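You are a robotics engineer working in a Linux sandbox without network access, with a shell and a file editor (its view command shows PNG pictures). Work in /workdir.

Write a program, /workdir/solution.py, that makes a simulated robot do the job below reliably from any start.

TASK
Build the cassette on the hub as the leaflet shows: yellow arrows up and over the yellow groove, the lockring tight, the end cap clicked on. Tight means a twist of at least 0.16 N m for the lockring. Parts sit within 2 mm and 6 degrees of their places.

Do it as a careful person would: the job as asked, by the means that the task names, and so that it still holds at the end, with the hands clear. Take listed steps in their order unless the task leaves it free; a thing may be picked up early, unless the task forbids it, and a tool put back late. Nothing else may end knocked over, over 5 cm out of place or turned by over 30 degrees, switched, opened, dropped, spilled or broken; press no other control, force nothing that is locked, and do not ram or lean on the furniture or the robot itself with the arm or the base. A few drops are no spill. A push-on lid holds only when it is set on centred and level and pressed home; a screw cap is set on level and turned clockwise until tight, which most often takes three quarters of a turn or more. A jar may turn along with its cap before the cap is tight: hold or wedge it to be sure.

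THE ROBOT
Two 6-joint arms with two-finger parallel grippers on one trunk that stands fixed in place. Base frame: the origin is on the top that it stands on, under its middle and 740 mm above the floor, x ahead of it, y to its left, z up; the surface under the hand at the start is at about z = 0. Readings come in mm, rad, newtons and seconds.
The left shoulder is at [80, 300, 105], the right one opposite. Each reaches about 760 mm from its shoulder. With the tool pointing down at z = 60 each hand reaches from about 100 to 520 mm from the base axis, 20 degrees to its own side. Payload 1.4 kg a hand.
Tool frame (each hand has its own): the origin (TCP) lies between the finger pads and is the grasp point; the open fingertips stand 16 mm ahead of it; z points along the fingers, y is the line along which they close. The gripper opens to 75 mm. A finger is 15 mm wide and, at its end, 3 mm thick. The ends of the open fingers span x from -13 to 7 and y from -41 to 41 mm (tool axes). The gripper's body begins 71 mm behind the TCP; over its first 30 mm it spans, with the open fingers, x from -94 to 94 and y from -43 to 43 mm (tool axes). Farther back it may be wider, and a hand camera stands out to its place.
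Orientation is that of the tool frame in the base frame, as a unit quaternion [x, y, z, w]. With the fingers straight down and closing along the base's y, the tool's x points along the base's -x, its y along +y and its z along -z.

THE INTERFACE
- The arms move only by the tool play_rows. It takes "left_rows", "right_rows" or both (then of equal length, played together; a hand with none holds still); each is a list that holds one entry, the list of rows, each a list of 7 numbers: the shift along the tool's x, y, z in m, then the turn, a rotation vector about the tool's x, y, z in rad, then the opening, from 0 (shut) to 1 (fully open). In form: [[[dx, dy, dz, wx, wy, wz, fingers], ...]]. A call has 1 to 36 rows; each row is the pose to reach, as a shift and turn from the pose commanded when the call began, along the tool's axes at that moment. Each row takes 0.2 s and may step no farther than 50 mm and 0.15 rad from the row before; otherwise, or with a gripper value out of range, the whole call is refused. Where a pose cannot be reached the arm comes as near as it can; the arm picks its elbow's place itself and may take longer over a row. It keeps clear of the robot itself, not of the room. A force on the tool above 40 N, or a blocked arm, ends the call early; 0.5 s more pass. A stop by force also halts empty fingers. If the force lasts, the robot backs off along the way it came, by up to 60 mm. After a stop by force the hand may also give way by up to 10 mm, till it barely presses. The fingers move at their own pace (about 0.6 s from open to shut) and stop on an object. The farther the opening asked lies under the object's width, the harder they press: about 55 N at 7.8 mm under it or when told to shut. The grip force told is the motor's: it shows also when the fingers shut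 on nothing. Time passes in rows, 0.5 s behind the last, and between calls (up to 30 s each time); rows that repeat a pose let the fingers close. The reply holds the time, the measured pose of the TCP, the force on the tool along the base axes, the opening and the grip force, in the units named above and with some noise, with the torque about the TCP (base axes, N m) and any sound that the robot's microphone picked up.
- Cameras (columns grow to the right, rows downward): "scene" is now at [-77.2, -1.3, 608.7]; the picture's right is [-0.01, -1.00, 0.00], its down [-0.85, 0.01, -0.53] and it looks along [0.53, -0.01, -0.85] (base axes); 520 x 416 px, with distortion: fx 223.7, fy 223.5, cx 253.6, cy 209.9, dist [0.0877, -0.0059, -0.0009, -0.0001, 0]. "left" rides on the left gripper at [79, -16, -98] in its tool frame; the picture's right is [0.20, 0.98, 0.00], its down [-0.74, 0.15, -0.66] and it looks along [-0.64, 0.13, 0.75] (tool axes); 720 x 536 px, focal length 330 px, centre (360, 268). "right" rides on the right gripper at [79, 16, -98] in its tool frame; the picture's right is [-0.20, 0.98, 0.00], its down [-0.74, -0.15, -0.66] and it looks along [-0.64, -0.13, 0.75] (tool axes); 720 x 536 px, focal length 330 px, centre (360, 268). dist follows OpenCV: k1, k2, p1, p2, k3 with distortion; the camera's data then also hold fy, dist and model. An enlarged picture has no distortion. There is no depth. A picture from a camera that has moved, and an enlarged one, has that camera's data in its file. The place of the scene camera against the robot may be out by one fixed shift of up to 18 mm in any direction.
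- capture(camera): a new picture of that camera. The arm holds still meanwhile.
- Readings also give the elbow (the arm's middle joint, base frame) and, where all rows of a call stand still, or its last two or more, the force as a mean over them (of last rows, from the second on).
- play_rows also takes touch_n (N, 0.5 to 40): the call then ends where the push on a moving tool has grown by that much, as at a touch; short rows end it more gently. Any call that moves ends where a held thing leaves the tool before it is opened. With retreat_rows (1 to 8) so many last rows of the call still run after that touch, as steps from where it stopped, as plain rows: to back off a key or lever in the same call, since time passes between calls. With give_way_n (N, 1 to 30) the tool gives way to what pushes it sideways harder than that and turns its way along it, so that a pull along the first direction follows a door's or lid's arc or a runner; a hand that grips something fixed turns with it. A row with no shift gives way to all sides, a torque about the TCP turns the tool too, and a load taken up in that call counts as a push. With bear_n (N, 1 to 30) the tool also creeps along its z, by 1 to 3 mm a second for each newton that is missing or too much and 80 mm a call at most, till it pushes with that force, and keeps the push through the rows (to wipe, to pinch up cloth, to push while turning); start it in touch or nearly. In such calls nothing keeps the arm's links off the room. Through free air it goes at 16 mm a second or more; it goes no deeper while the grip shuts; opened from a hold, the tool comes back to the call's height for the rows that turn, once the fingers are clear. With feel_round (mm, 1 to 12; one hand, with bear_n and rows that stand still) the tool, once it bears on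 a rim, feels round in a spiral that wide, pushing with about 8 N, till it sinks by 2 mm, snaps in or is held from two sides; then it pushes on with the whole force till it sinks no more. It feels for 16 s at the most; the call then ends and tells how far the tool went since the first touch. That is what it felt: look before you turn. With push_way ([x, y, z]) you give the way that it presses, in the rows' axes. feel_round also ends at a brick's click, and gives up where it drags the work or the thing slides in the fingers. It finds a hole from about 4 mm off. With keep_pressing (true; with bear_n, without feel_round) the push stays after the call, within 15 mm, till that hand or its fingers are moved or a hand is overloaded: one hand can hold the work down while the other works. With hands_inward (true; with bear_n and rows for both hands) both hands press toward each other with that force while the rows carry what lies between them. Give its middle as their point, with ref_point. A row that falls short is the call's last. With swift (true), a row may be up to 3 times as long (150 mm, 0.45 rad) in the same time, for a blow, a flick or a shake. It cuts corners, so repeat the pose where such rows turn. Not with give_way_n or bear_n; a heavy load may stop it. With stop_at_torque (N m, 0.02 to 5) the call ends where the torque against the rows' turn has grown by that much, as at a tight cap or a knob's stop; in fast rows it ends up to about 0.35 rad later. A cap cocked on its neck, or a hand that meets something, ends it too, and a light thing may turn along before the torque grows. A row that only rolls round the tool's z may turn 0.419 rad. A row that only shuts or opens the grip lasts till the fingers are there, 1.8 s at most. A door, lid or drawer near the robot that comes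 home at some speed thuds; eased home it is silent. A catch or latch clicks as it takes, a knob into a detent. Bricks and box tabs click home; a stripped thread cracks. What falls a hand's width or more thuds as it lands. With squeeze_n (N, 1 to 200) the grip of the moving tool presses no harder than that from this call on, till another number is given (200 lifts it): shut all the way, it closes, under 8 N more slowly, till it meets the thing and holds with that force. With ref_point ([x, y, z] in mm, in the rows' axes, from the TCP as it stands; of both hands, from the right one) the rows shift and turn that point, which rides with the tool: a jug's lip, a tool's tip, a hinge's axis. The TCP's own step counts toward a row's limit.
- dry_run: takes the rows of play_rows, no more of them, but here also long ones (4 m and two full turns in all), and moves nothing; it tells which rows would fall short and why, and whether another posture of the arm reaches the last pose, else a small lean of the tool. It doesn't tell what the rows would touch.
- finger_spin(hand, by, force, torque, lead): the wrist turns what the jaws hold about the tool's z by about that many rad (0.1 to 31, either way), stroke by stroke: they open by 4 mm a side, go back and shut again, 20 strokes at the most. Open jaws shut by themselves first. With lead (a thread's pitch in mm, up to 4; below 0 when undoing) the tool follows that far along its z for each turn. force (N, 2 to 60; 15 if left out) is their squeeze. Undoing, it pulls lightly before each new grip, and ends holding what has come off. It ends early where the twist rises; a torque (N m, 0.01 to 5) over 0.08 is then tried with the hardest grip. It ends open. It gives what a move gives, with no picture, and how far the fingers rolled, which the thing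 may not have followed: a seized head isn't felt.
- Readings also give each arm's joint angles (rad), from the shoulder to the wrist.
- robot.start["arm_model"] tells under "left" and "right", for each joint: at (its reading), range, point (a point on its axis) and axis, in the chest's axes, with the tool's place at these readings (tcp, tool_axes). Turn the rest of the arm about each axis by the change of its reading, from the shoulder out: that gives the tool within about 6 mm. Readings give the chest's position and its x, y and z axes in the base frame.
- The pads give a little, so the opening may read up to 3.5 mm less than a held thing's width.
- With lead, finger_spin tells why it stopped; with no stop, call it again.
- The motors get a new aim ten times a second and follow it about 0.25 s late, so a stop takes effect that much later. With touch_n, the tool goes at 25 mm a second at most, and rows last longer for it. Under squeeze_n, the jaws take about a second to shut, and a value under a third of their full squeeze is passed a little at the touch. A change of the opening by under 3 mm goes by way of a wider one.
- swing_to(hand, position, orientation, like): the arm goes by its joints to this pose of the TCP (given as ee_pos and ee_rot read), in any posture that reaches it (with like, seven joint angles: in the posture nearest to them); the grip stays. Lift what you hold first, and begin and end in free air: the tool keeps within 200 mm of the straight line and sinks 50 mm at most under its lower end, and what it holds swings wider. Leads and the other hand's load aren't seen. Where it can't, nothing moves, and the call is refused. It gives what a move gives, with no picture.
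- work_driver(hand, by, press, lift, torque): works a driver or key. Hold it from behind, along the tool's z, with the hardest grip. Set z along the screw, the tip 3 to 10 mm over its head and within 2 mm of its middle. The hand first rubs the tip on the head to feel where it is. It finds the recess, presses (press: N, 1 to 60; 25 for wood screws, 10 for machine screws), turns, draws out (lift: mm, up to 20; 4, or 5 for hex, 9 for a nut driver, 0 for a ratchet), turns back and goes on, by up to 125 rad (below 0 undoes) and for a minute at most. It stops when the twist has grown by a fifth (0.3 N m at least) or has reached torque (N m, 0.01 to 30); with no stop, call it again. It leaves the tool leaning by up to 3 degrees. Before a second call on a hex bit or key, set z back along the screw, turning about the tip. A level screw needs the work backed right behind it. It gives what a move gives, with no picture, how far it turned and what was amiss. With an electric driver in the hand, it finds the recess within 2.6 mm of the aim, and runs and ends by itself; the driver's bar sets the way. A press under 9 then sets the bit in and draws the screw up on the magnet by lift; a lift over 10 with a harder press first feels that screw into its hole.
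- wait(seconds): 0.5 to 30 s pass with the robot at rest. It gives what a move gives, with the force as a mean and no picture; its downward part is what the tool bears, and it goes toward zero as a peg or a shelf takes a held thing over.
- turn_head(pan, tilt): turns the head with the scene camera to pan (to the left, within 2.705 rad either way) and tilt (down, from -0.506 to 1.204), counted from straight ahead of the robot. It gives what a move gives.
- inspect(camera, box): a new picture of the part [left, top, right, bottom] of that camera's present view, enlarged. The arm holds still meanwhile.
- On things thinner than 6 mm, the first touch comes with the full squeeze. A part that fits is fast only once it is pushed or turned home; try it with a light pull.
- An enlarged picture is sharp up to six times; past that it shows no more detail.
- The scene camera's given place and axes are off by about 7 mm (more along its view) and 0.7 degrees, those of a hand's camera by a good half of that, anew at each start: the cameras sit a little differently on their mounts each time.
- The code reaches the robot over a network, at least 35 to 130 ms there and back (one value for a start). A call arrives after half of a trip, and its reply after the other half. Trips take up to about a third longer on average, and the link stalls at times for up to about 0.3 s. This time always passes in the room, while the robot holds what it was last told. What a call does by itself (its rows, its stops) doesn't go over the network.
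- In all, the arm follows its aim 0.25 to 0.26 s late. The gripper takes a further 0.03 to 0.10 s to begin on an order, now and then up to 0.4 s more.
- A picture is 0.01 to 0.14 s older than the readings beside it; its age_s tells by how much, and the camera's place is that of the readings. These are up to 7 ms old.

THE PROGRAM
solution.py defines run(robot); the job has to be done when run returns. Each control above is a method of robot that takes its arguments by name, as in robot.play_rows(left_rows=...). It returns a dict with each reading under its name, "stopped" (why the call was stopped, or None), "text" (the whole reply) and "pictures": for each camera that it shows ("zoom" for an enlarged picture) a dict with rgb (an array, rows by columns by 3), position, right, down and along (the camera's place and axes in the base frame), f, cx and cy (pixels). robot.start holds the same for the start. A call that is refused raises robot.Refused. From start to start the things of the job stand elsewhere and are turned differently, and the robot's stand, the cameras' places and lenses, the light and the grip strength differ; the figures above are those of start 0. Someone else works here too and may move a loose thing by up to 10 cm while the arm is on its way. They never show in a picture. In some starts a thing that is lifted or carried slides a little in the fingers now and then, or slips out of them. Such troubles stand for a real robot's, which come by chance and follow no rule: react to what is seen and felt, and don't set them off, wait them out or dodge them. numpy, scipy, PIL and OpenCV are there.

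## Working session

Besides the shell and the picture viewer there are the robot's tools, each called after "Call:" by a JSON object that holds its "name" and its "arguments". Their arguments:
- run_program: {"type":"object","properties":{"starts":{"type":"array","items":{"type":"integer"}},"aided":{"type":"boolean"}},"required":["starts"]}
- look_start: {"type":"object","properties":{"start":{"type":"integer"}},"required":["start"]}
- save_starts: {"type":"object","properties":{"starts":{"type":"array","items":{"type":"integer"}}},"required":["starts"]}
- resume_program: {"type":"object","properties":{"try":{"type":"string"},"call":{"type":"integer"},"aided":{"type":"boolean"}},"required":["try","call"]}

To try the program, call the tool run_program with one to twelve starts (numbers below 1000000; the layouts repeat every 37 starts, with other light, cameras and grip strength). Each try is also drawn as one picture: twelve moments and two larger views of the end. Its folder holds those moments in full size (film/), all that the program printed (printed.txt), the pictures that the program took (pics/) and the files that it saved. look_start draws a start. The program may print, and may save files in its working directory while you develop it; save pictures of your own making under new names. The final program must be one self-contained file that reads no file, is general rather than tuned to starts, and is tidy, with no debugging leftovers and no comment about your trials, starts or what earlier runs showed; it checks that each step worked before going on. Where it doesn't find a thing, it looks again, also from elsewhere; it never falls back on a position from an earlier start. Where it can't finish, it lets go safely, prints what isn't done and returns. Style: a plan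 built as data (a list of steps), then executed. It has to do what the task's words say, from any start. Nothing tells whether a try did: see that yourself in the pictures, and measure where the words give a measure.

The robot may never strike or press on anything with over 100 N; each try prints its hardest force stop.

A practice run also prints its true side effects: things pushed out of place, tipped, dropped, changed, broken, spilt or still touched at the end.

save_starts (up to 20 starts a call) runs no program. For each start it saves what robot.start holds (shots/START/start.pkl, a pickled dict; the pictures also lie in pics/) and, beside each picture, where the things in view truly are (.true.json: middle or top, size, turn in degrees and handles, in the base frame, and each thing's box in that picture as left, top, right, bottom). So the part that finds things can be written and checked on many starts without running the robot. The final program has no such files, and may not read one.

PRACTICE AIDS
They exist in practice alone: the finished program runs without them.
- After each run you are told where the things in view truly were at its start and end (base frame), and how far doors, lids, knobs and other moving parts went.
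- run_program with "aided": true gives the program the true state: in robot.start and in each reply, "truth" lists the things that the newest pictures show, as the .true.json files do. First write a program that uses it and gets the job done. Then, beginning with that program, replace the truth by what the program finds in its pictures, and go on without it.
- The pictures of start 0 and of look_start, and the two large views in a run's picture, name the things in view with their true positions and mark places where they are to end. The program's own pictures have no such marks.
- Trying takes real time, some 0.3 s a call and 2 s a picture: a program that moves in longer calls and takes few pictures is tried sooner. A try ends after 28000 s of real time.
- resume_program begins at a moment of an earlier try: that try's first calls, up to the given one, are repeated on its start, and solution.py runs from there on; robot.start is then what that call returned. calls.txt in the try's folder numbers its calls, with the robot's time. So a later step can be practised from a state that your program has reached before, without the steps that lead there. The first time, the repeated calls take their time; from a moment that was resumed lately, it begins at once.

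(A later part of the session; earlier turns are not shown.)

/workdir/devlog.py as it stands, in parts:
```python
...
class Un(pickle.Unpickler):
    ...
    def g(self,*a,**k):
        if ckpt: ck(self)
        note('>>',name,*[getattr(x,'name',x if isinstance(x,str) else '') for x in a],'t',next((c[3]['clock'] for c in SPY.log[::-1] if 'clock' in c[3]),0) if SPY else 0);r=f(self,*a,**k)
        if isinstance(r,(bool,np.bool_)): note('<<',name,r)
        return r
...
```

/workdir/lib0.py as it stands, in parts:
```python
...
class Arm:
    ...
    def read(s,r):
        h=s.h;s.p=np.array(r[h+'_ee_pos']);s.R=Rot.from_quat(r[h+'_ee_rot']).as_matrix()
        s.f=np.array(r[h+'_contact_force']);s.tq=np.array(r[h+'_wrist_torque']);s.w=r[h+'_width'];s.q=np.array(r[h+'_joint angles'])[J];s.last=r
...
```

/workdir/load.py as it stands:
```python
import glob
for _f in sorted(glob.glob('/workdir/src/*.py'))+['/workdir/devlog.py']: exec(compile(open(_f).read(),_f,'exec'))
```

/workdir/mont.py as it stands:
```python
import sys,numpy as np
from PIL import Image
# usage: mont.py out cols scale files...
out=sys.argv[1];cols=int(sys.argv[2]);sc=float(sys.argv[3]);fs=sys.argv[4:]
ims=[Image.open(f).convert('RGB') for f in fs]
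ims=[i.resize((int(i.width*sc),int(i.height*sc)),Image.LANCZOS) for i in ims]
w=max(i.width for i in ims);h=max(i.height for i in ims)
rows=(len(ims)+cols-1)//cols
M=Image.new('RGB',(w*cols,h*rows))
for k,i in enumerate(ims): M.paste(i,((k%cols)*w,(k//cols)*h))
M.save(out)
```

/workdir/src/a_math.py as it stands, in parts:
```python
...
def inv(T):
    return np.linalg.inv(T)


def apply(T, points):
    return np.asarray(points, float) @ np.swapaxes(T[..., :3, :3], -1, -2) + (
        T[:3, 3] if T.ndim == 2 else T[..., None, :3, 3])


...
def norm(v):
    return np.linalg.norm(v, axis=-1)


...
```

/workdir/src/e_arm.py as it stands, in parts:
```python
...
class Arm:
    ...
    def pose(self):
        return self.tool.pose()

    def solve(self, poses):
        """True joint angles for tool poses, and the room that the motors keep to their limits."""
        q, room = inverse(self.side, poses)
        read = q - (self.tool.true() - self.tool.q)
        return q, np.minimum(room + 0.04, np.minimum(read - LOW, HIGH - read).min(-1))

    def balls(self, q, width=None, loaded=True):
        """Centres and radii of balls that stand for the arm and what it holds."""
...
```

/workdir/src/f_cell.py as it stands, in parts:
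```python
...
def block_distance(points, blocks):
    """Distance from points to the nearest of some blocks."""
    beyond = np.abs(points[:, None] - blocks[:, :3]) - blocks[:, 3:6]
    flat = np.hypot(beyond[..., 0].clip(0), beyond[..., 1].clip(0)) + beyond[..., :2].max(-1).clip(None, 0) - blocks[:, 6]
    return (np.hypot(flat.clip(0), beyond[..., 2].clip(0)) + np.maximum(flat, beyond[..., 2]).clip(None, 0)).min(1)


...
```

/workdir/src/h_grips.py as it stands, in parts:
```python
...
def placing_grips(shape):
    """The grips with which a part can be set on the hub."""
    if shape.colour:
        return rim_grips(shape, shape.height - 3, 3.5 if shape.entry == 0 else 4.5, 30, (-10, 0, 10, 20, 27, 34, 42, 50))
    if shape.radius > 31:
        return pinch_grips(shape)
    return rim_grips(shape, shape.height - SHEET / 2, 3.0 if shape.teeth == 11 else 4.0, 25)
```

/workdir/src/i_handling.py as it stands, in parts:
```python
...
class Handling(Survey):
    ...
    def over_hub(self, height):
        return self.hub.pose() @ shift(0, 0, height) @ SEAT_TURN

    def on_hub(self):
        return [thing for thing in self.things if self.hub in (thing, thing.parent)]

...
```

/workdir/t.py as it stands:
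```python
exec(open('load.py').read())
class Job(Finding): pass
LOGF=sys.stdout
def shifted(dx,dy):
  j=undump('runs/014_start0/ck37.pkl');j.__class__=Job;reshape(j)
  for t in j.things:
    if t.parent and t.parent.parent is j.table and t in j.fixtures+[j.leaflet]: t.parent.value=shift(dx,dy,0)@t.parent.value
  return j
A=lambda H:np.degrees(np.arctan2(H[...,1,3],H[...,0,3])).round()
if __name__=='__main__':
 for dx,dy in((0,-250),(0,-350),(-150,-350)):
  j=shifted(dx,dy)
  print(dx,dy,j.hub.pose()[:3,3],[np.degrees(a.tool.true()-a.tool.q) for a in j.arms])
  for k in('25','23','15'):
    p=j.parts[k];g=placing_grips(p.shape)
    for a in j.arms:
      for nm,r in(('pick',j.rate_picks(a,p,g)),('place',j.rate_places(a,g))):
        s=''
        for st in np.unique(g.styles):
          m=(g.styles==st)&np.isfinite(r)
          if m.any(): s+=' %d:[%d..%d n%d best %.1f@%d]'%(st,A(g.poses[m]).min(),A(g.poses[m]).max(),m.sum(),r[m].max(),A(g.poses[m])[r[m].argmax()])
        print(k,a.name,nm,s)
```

```bash
cd /workdir; cat > t2.py <<'E'
exec(open('t.py').read().split("if __name__")[0])
def who(j,arm,q,width,ignore):
    centres,radii,link=arm.balls(q,width,False);best=(99,'',0)
    for thing in j.things:
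        if thing.shape.bulk and thing not in ignore and not thing.lost:
            d=block_distance(apply(inv(thing.pose()),centres),np.array(thing.shape.bulk))-radii;d[link==0]=99
            if d.min()<best[0]: best=(round(d.min(),1),thing.name[:8],int(link[d.argmin()]),int(d.argmin()))
    return best
for dx,dy in((-150,-350),(-100,-350),(0,-350)):
  j=shifted(dx,dy);p=j.parts['25'];g=placing_grips(p.shape);a=j.left
  print(dx,dy)
  for st in(-900,900):
    for k in np.flatnonzero(g.styles==st):
      T=j.over_hub(-7.5)@g.poses[k];q,room=a.solve(T)
      if room>-0.1 and A(g.poses[k])%10<5: print(st,A(g.poses[k]),'room %.2f'%room,np.degrees(q).round(),who(j,a,q,6,j.on_hub()+[p]),who(j,a,q,21.6,j.on_hub()+[p]))
E
python t2.py
```

```text
-150 -350
-900 -147.0 room 0.01 [ 62.  77.  33. -20.   6. -90.] (np.float64(-45.7), 'next wor', 1, 10) (np.float64(-45.7), 'next wor', 1, 10)
-900 -137.0 room 0.21 [ 63.  64.  60. -34.  18. -90.] (np.float64(-25.1), 'next wor', 1, 9) (np.float64(-25.1), 'next wor', 1, 9)
-900 -127.0 room 0.42 [ 65.  57.  74. -41.  30. -90.] (np.float64(-21.2), 'next wor', 1, 9) (np.float64(-21.2), 'next wor', 1, 9)
-900 -117.0 room 0.52 [ 68.  52.  84. -46.  43. -90.] (np.float64(-16.8), 'next wor', 1, 9) (np.float64(-16.8), 'next wor', 1, 9)
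-900 -107.0 room 0.52 [ 72.  48.  91. -49.  56. -90.] (np.float64(-12.0), 'next wor', 1, 9) (np.float64(-12.0), 'next wor', 1, 9)
-900 -97.0 room 0.52 [ 76.  47.  94. -50.  70. -90.] (np.float64(-7.5), 'next wor', 1, 9) (np.float64(-7.5), 'next wor', 1, 9)
-900 -87.0 room 0.52 [ 80.  47.  94. -51.  85. -90.] (np.float64(-3.2), 'next wor', 1, 9) (np.float64(-3.2), 'next wor', 1, 9)
-900 -77.0 room 0.52 [ 84.  48.  91. -49.  99. -90.] (np.float64(-5.6), '23-tooth', 6, 27) (np.float64(-5.6), '23-tooth', 6, 27)
-900 -67.0 room 0.52 [ 88.  51.  85. -46. 112. -90.] (np.float64(4.2), 'next wor', 1, 9) (np.float64(4.2), 'next wor', 1, 9)
-900 -57.0 room 0.52 [ 91.  56.  75. -41. 125. -90.] (np.float64(-5.5), 'head pos', 2, 13) (np.float64(-5.5), 'head pos', 2, 13)
-900 -47.0 room 0.52 [ 93.  63.  61. -34. 138. -90.] (np.float64(-18.5), 'head pos', 2, 13) (np.float64(-18.5), 'head pos', 2, 13)
-900 -37.0 room 0.20 [ 95.  75.  38. -22. 149. -90.] (np.float64(-30.0), 'head pos', 1, 2) (np.float64(-30.0), 'head pos', 1, 2)
900 -118.0 room 0.23 [ 62.  74.  39. -23.  31.  90.] (np.float64(-40.8), 'next wor', 1, 10) (np.float64(-40.8), 'next wor', 1, 10)
900 -108.0 room 0.46 [ 63.  63.  62. -35.  43.  90.] (np.float64(-24.5), 'next wor', 1, 9) (np.float64(-24.5), 'next wor', 1, 9)
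900 -98.0 room 0.46 [ 66.  56.  76. -42.  55.  90.] (np.float64(-20.6), 'next wor', 1, 9) (np.float64(-20.6), 'next wor', 1, 9)
900 -88.0 room 0.46 [ 69.  51.  85. -46.  68.  90.] (np.float64(-16.1), 'next wor', 1, 9) (np.float64(-16.1), 'next wor', 1, 9)
900 -78.0 room 0.46 [ 72.  48.  91. -49.  82.  90.] (np.float64(-11.4), 'next wor', 1, 9) (np.float64(-11.4), 'next wor', 1, 9)
900 -68.0 room 0.46 [ 77.  46.  94. -51.  96.  90.] (np.float64(-10.8), '23-tooth', 6, 26) (np.float64(-10.8), '23-tooth', 6, 26)
900 -58.0 room 0.46 [ 81.  47.  94. -50. 110.  90.] (np.float64(-2.6), 'next wor', 1, 9) (np.float64(-2.6), 'next wor', 1, 9)
900 -48.0 room 0.46 [ 85.  48.  90. -49. 124.  90.] (np.float64(-7.1), '21-tooth', 6, 26) (np.float64(-7.1), '21-tooth', 6, 26)
900 -38.0 room 0.46 [ 88.  52.  84. -46. 138.  90.] (np.float64(4.7), 'next wor', 1, 9) (np.float64(4.7), 'next wor', 1, 9)
900 -28.0 room 0.46 [ 91.  57.  74. -41. 151.  90.] (np.float64(-7.6), 'head pos', 2, 13) (np.float64(-7.6), 'head pos', 2, 13)
900 -18.0 room 0.30 [ 94.  64.  59. -33. 163.  90.] (np.float64(-19.9), 'head pos', 2, 13) (np.float64(-19.9), 'head pos', 2, 13)
900 -8.0 room 0.10 [ 95.  78.  32. -19. 174.  90.] (np.float64(-32.3), 'head pos', 1, 2) (np.float64(-32.3), 'head pos', 1, 2)
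-100 -350
-900 -137.0 room 0.14 [ 59.  72.  43. -25.  13. -90.] (np.float64(-21.3), 'next wor', 1, 11) (np.float64(-21.3), 'next wor', 1, 11)
-900 -127.0 room 0.34 [ 61.  62.  63. -35.  25. -90.] (np.float64(-8.1), '23-tooth', 6, 21) (np.float64(-8.1), '23-tooth', 6, 21)
-900 -117.0 room 0.52 [ 63.  56.  76. -42.  38. -90.] (np.float64(-6.7), '21-tooth', 6, 24) (np.float64(-6.7), '21-tooth', 6, 24)
-900 -107.0 room 0.52 [ 67.  52.  84. -46.  51. -90.] (np.float64(-0.1), '21-tooth', 6, 21) (np.float64(-0.1), '21-tooth', 6, 21)
-900 -97.0 room 0.52 [ 70.  49.  89. -48.  65. -90.] (np.float64(2.6), '21-tooth', 6, 21) (np.float64(2.6), '21-tooth', 6, 21)
-900 -87.0 room 0.52 [ 75.  48.  90. -49.  79. -90.] (np.float64(2.3), '21-tooth', 6, 18) (np.float64(2.3), '21-tooth', 6, 18)
-900 -77.0 room 0.52 [ 79.  49.  88. -48.  93. -90.] (np.float64(-5.6), '23-tooth', 6, 27) (np.float64(-5.6), '23-tooth', 6, 27)
-900 -67.0 room 0.52 [ 82.  52.  83. -45. 107. -90.] (np.float64(6.2), '23-tooth', 6, 27) (np.float64(6.2), '23-tooth', 6, 27)
-900 -57.0 room 0.52 [ 86.  56.  75. -41. 120. -90.] (np.float64(2.2), '21-tooth', 6, 27) (np.float64(2.2), '21-tooth', 6, 27)
-900 -47.0 room 0.52 [ 88.  63.  62. -35. 133. -90.] (np.float64(6.2), 'head pos', 1, 2) (np.float64(6.2), 'head pos', 1, 2)
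-900 -37.0 room 0.24 [ 90.  74.  40. -24. 144. -90.] (np.float64(-8.7), 'head pos', 1, 2) (np.float64(-8.7), 'head pos', 1, 2)
900 -108.0 room 0.36 [ 59.  70.  47. -27.  38.  90.] (np.float64(-16.2), 'next wor', 1, 11) (np.float64(-16.2), 'next wor', 1, 11)
900 -98.0 room 0.46 [ 61.  61.  65. -36.  50.  90.] (np.float64(-4.0), '23-tooth', 6, 20) (np.float64(-4.0), '23-tooth', 6, 20)
900 -88.0 room 0.46 [ 64.  55.  77. -42.  63.  90.] (np.float64(-4.8), '23-tooth', 6, 23) (np.float64(-4.8), '23-tooth', 6, 23)
900 -78.0 room 0.46 [ 67.  51.  85. -46.  76.  90.] (np.float64(-2.9), '23-tooth', 6, 23) (np.float64(-2.9), '23-tooth', 6, 23)
900 -68.0 room 0.46 [ 71.  49.  89. -48.  90.  90.] (np.float64(-10.8), '23-tooth', 6, 26) (np.float64(-10.8), '23-tooth', 6, 26)
900 -58.0 room 0.46 [ 75.  49.  90. -49. 104.  90.] (np.float64(-1.4), '21-tooth', 6, 23) (np.float64(-1.4), '21-tooth', 6, 23)
900 -48.0 room 0.46 [ 79.  50.  88. -48. 119.  90.] (np.float64(-7.1), '21-tooth', 6, 26) (np.float64(-7.1), '21-tooth', 6, 26)
900 -38.0 room 0.46 [ 83.  52.  82. -45. 132.  90.] (np.float64(8.9), '21-tooth', 6, 26) (np.float64(8.9), '21-tooth', 6, 26)
900 -28.0 room 0.46 [ 86.  57.  73. -40. 145.  90.] (np.float64(19.0), 'head pos', 2, 13) (np.float64(15.7), 'hub', 6, 35)
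900 -18.0 room 0.39 [ 89.  64.  59. -33. 158.  90.] (np.float64(3.9), 'head pos', 1, 2) (np.float64(3.9), 'head pos', 1, 2)
900 -8.0 room 0.15 [ 90.  76.  34. -21. 170.  90.] (np.float64(-10.5), 'head pos', 1, 2) (np.float64(-10.5), 'head pos', 1, 2)
0 -350
-900 -117.0 room 0.38 [ 55.  70.  48. -28.  29. -90.] (np.float64(-6.7), '21-tooth', 6, 24) (np.float64(-6.7), '21-tooth', 6, 24)
-900 -107.0 room 0.52 [ 57.  62.  63. -35.  42. -90.] (np.float64(-0.1), '21-tooth', 6, 21) (np.float64(-0.1), '21-tooth', 6, 21)
-900 -97.0 room 0.52 [ 60.  58.  72. -40.  55. -90.] (np.float64(2.6), '21-tooth', 6, 21) (np.float64(2.6), '21-tooth', 6, 21)
-900 -87.0 room 0.52 [ 64.  55.  76. -42.  68. -90.] (np.float64(2.3), '21-tooth', 6, 18) (np.float64(2.3), '21-tooth', 6, 18)
-900 -77.0 room 0.52 [ 68.  55.  77. -42.  82. -90.] (np.float64(-5.6), '23-tooth', 6, 27) (np.float64(-5.6), '23-tooth', 6, 27)
-900 -67.0 room 0.52 [ 72.  57.  74. -41.  96. -90.] (np.float64(6.2), '23-tooth', 6, 27) (np.float64(6.2), '23-tooth', 6, 27)
-900 -57.0 room 0.52 [ 75.  60.  67. -37. 110. -90.] (np.float64(2.2), '21-tooth', 6, 27) (np.float64(2.2), '21-tooth', 6, 27)
-900 -47.0 room 0.51 [ 78.  66.  55. -31. 123. -90.] (np.float64(10.7), '21-tooth', 6, 27) (np.float64(10.7), '21-tooth', 6, 27)
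-900 -37.0 room 0.06 [ 80.  79.  29. -18. 135. -90.] (np.float64(23.5), 'hub', 6, 34) (np.float64(15.7), 'hub', 6, 34)
900 -88.0 room 0.43 [ 55.  69.  50. -29.  54.  90.] (np.float64(-4.8), '23-tooth', 6, 23) (np.float64(-4.8), '23-tooth', 6, 23)
900 -78.0 room 0.46 [ 58.  61.  65. -36.  67.  90.] (np.float64(-2.9), '23-tooth', 6, 23) (np.float64(-2.9), '23-tooth', 6, 23)
900 -68.0 room 0.46 [ 61.  57.  73. -40.  80.  90.] (np.float64(-10.8), '23-tooth', 6, 26) (np.float64(-10.8), '23-tooth', 6, 26)
900 -58.0 room 0.46 [ 65.  55.  77. -42.  94.  90.] (np.float64(-1.4), '21-tooth', 6, 23) (np.float64(-1.4), '21-tooth', 6, 23)
900 -48.0 room 0.46 [ 69.  55.  77. -42. 108.  90.] (np.float64(-7.1), '21-tooth', 6, 26) (np.float64(-7.1), '21-tooth', 6, 26)
900 -38.0 room 0.46 [ 72.  57.  73. -40. 122.  90.] (np.float64(8.9), '21-tooth', 6, 26) (np.float64(8.9), '21-tooth', 6, 26)
900 -28.0 room 0.46 [ 76.  61.  66. -37. 135.  90.] (np.float64(23.1), '15-tooth', 6, 26) (np.float64(15.7), 'hub', 6, 35)
900 -18.0 room 0.46 [ 79.  68.  52. -30. 148.  90.] (np.float64(23.5), 'hub', 6, 35) (np.float64(15.7), 'hub', 6, 35)
```

```bash
cd /workdir; ls runs/014_start12 runs/014_start12/film runs/014_start12/raw; python mont.py /tmp/m.png 2 1.5 shots/12/pics/000_scene.png shots/22/pics/000_scene.png shots/15/pics/000_scene.png shots/6/pics/000_scene.png
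```

```text
runs/014_start12:
calls.pkl
calls.txt
ck38.pkl
dev.txt
film
film.png
fit
pics
printed.txt
solution.py

runs/014_start12/film:
00_0s.png
01_5s.png
02_12s.png
03_22s.png
04_33s.png
05_41s.png
06_49s.png
07_57s.png
08_63s.png
09_69s.png
10_77s.png
11_77s.pngls: cannot access 'runs/014_start12/raw': No such file or directory
```

View /tmp/m.png

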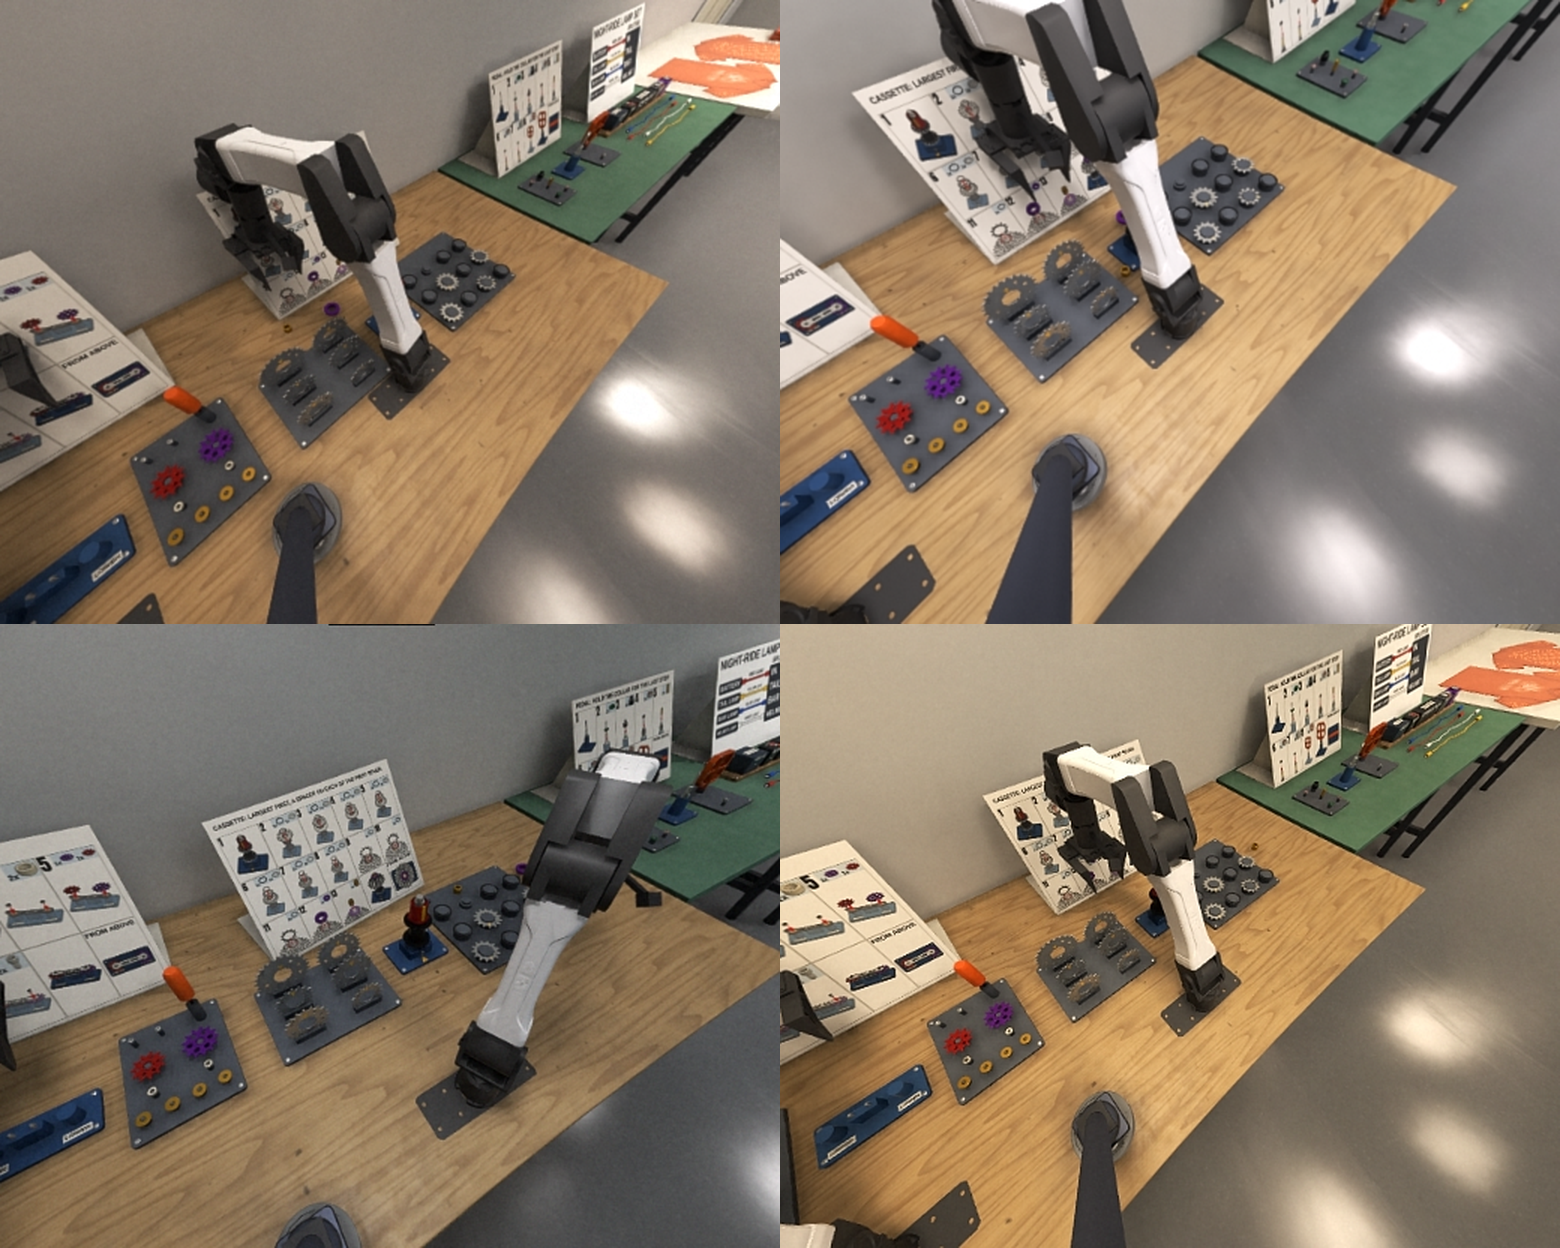

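View /workdir/runs/014_start12/film.png

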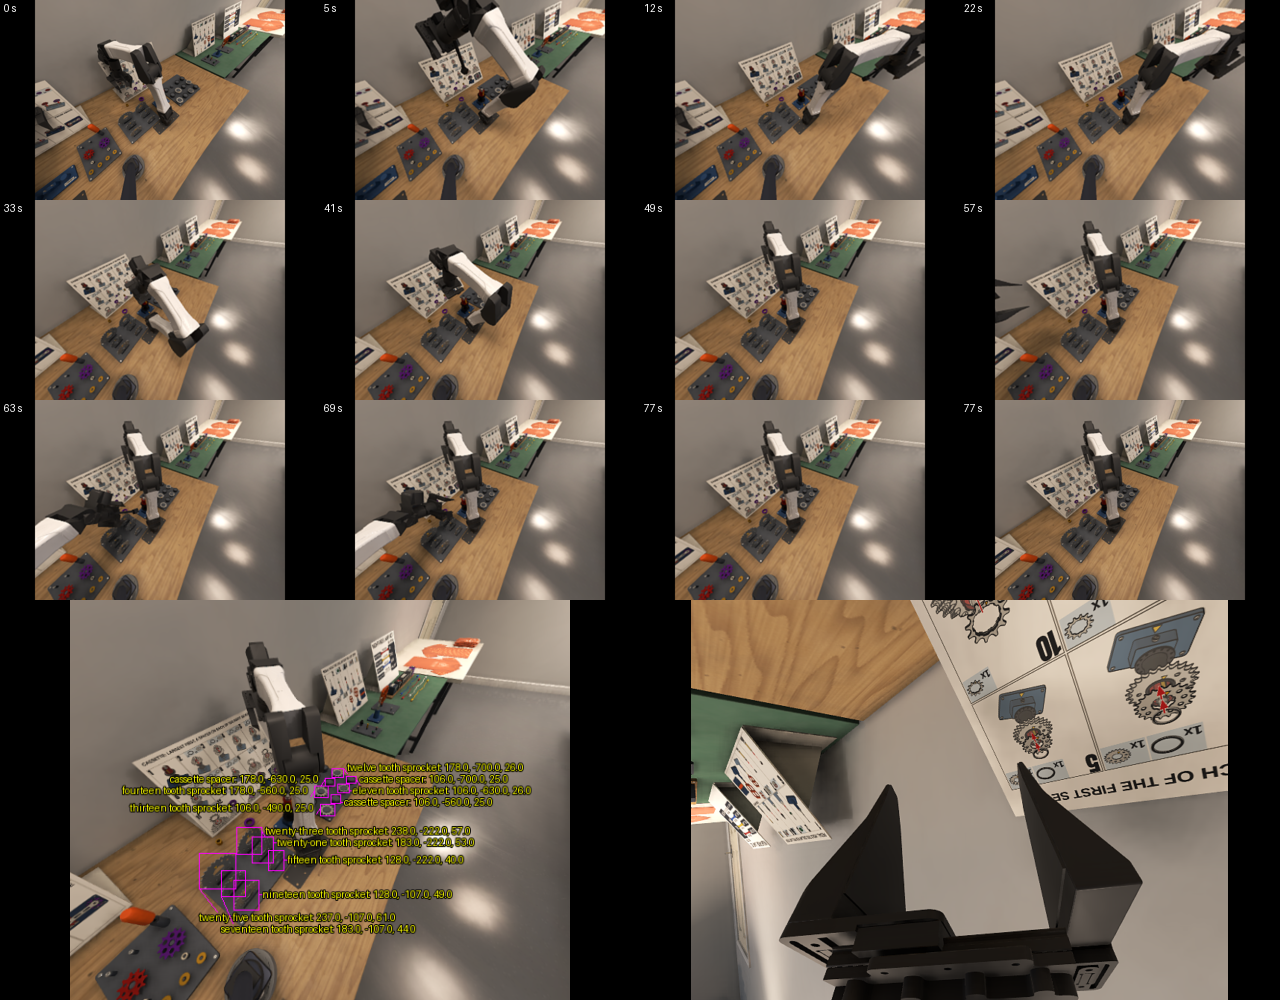

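```bash
cd /workdir; cat > t3.py <<'E'
import json,numpy as np,cv2
def cam(s):
    d=json.load(open(f'shots/{s}/pics/000_scene.json'));return d
def ray(d,u,v):
    K=np.array([[d['f'],0,d['cx']],[0,d.get('fy',d['f']),d['cy']],[0,0,1]]);p=cv2.undistortPoints(np.array([[[u,v]]],float),K,np.array(d['dist']))[0,0]
    return np.array(d['position']),np.array(d['right'])*p[0]+np.array(d['down'])*p[1]+np.array(d['along'])
def ground(d,u,v,z=0):
    o,w=ray(d,u,v);return o+w*(z-o[2])/w[2]
def tri(L):
    A=np.zeros((3,3));b=np.zeros(3)
    for o,w in L: w=w/np.linalg.norm(w);M=np.eye(3)-np.outer(w,w);A+=M;b+=M@o
    return np.linalg.solve(A,b)
sh={12:(-150,-350,0),22:(-100,-350,0),15:(0,-350,0),6:(-50,-350,0),0:(0,0,0)}
top={12:(168/1.5,392/1.5),22:((875-780)/1.5,321/1.5),15:(169/1.5,(971-624)/1.5),6:((958-780)/1.5,(965-624)/1.5),0:(113,148)}
base={12:(211/1.5,416/1.5),22:((936-780)/1.5,357/1.5),15:(203/1.5,(1014-624)/1.5),6:((993-780)/1.5,(993-624)/1.5)}
print(cam(0).keys())
print('top',tri([(ray(cam(s),*p)[0]-sh[s],ray(cam(s),*p)[1]) for s,p in top.items()]).round())
for s,p in base.items(): print(s,(ground(cam(s),*p,8)-sh[s]).round())
for p in((219,398),(130,461),(173,566),(272,478)): print('plate',(ground(cam(12),p[0]/1.5,p[1]/1.5,8)-sh[12]).round())
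for p in((255,285),(232,308),(278,308),(243,305),(268,305),(222,415),(292,415)): print('post',p,ground(cam(0),*p,0).round(),ground(cam(0),*p,30).round())
for p in((222,415),(292,415),(237,350),(275,350)):
    o,w=ray(cam(0),*p);print((o+w*(-10-o[0])/w[0]).round())
im=cv2.imread('shots/0/pics/000_scene.png')[270:416,190:330];a=cv2.resize(im,None,fx=5,fy=5,interpolation=cv2.INTER_CUBIC)
b=cv2.resize(cv2.imread('shots/22/pics/000_scene.png')[270:416,120:260],None,fx=5,fy=5,interpolation=cv2.INTER_CUBIC)
cv2.imwrite('/tmp/m.png',np.hstack([a,b]))
E
python t3.py
```

```text
dict_keys(['position', 'right', 'down', 'along', 'f', 'cx', 'cy', 'fy', 'dist', 'model', 'age_s'])
top [441. 412. 122.]
12 [422. 416.   8.]
22 [444. 407.   8.]
15 [418. 397.   8.]
6 [391. 397.   8.]
plate [447. 389.   8.]
plate [441. 548.   8.]
plate [243. 542.   8.]
plate [243. 382.   8.]
post (255, 285) [70. -7.  0.] [62. -7. 30.]
post (232, 308) [16. 51.  0.] [11. 48. 30.]
post (278, 308) [ 14. -63.   0.] [ 10. -60.  30.]
post (243, 305) [22. 24.  0.] [17. 23. 30.]
post (268, 305) [ 21. -39.   0.] [ 16. -37.  30.]
post (222, 415) [-171.   62.    0.] [-166.   59.   30.]
post (292, 415) [-173.  -75.    0.] [-168.  -72.   30.]
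[ -10.  -47. 1044.]
[ -10.   51. 1036.]
[  -10.   322. -4666.]
[  -10.  -498. -5646.]
```

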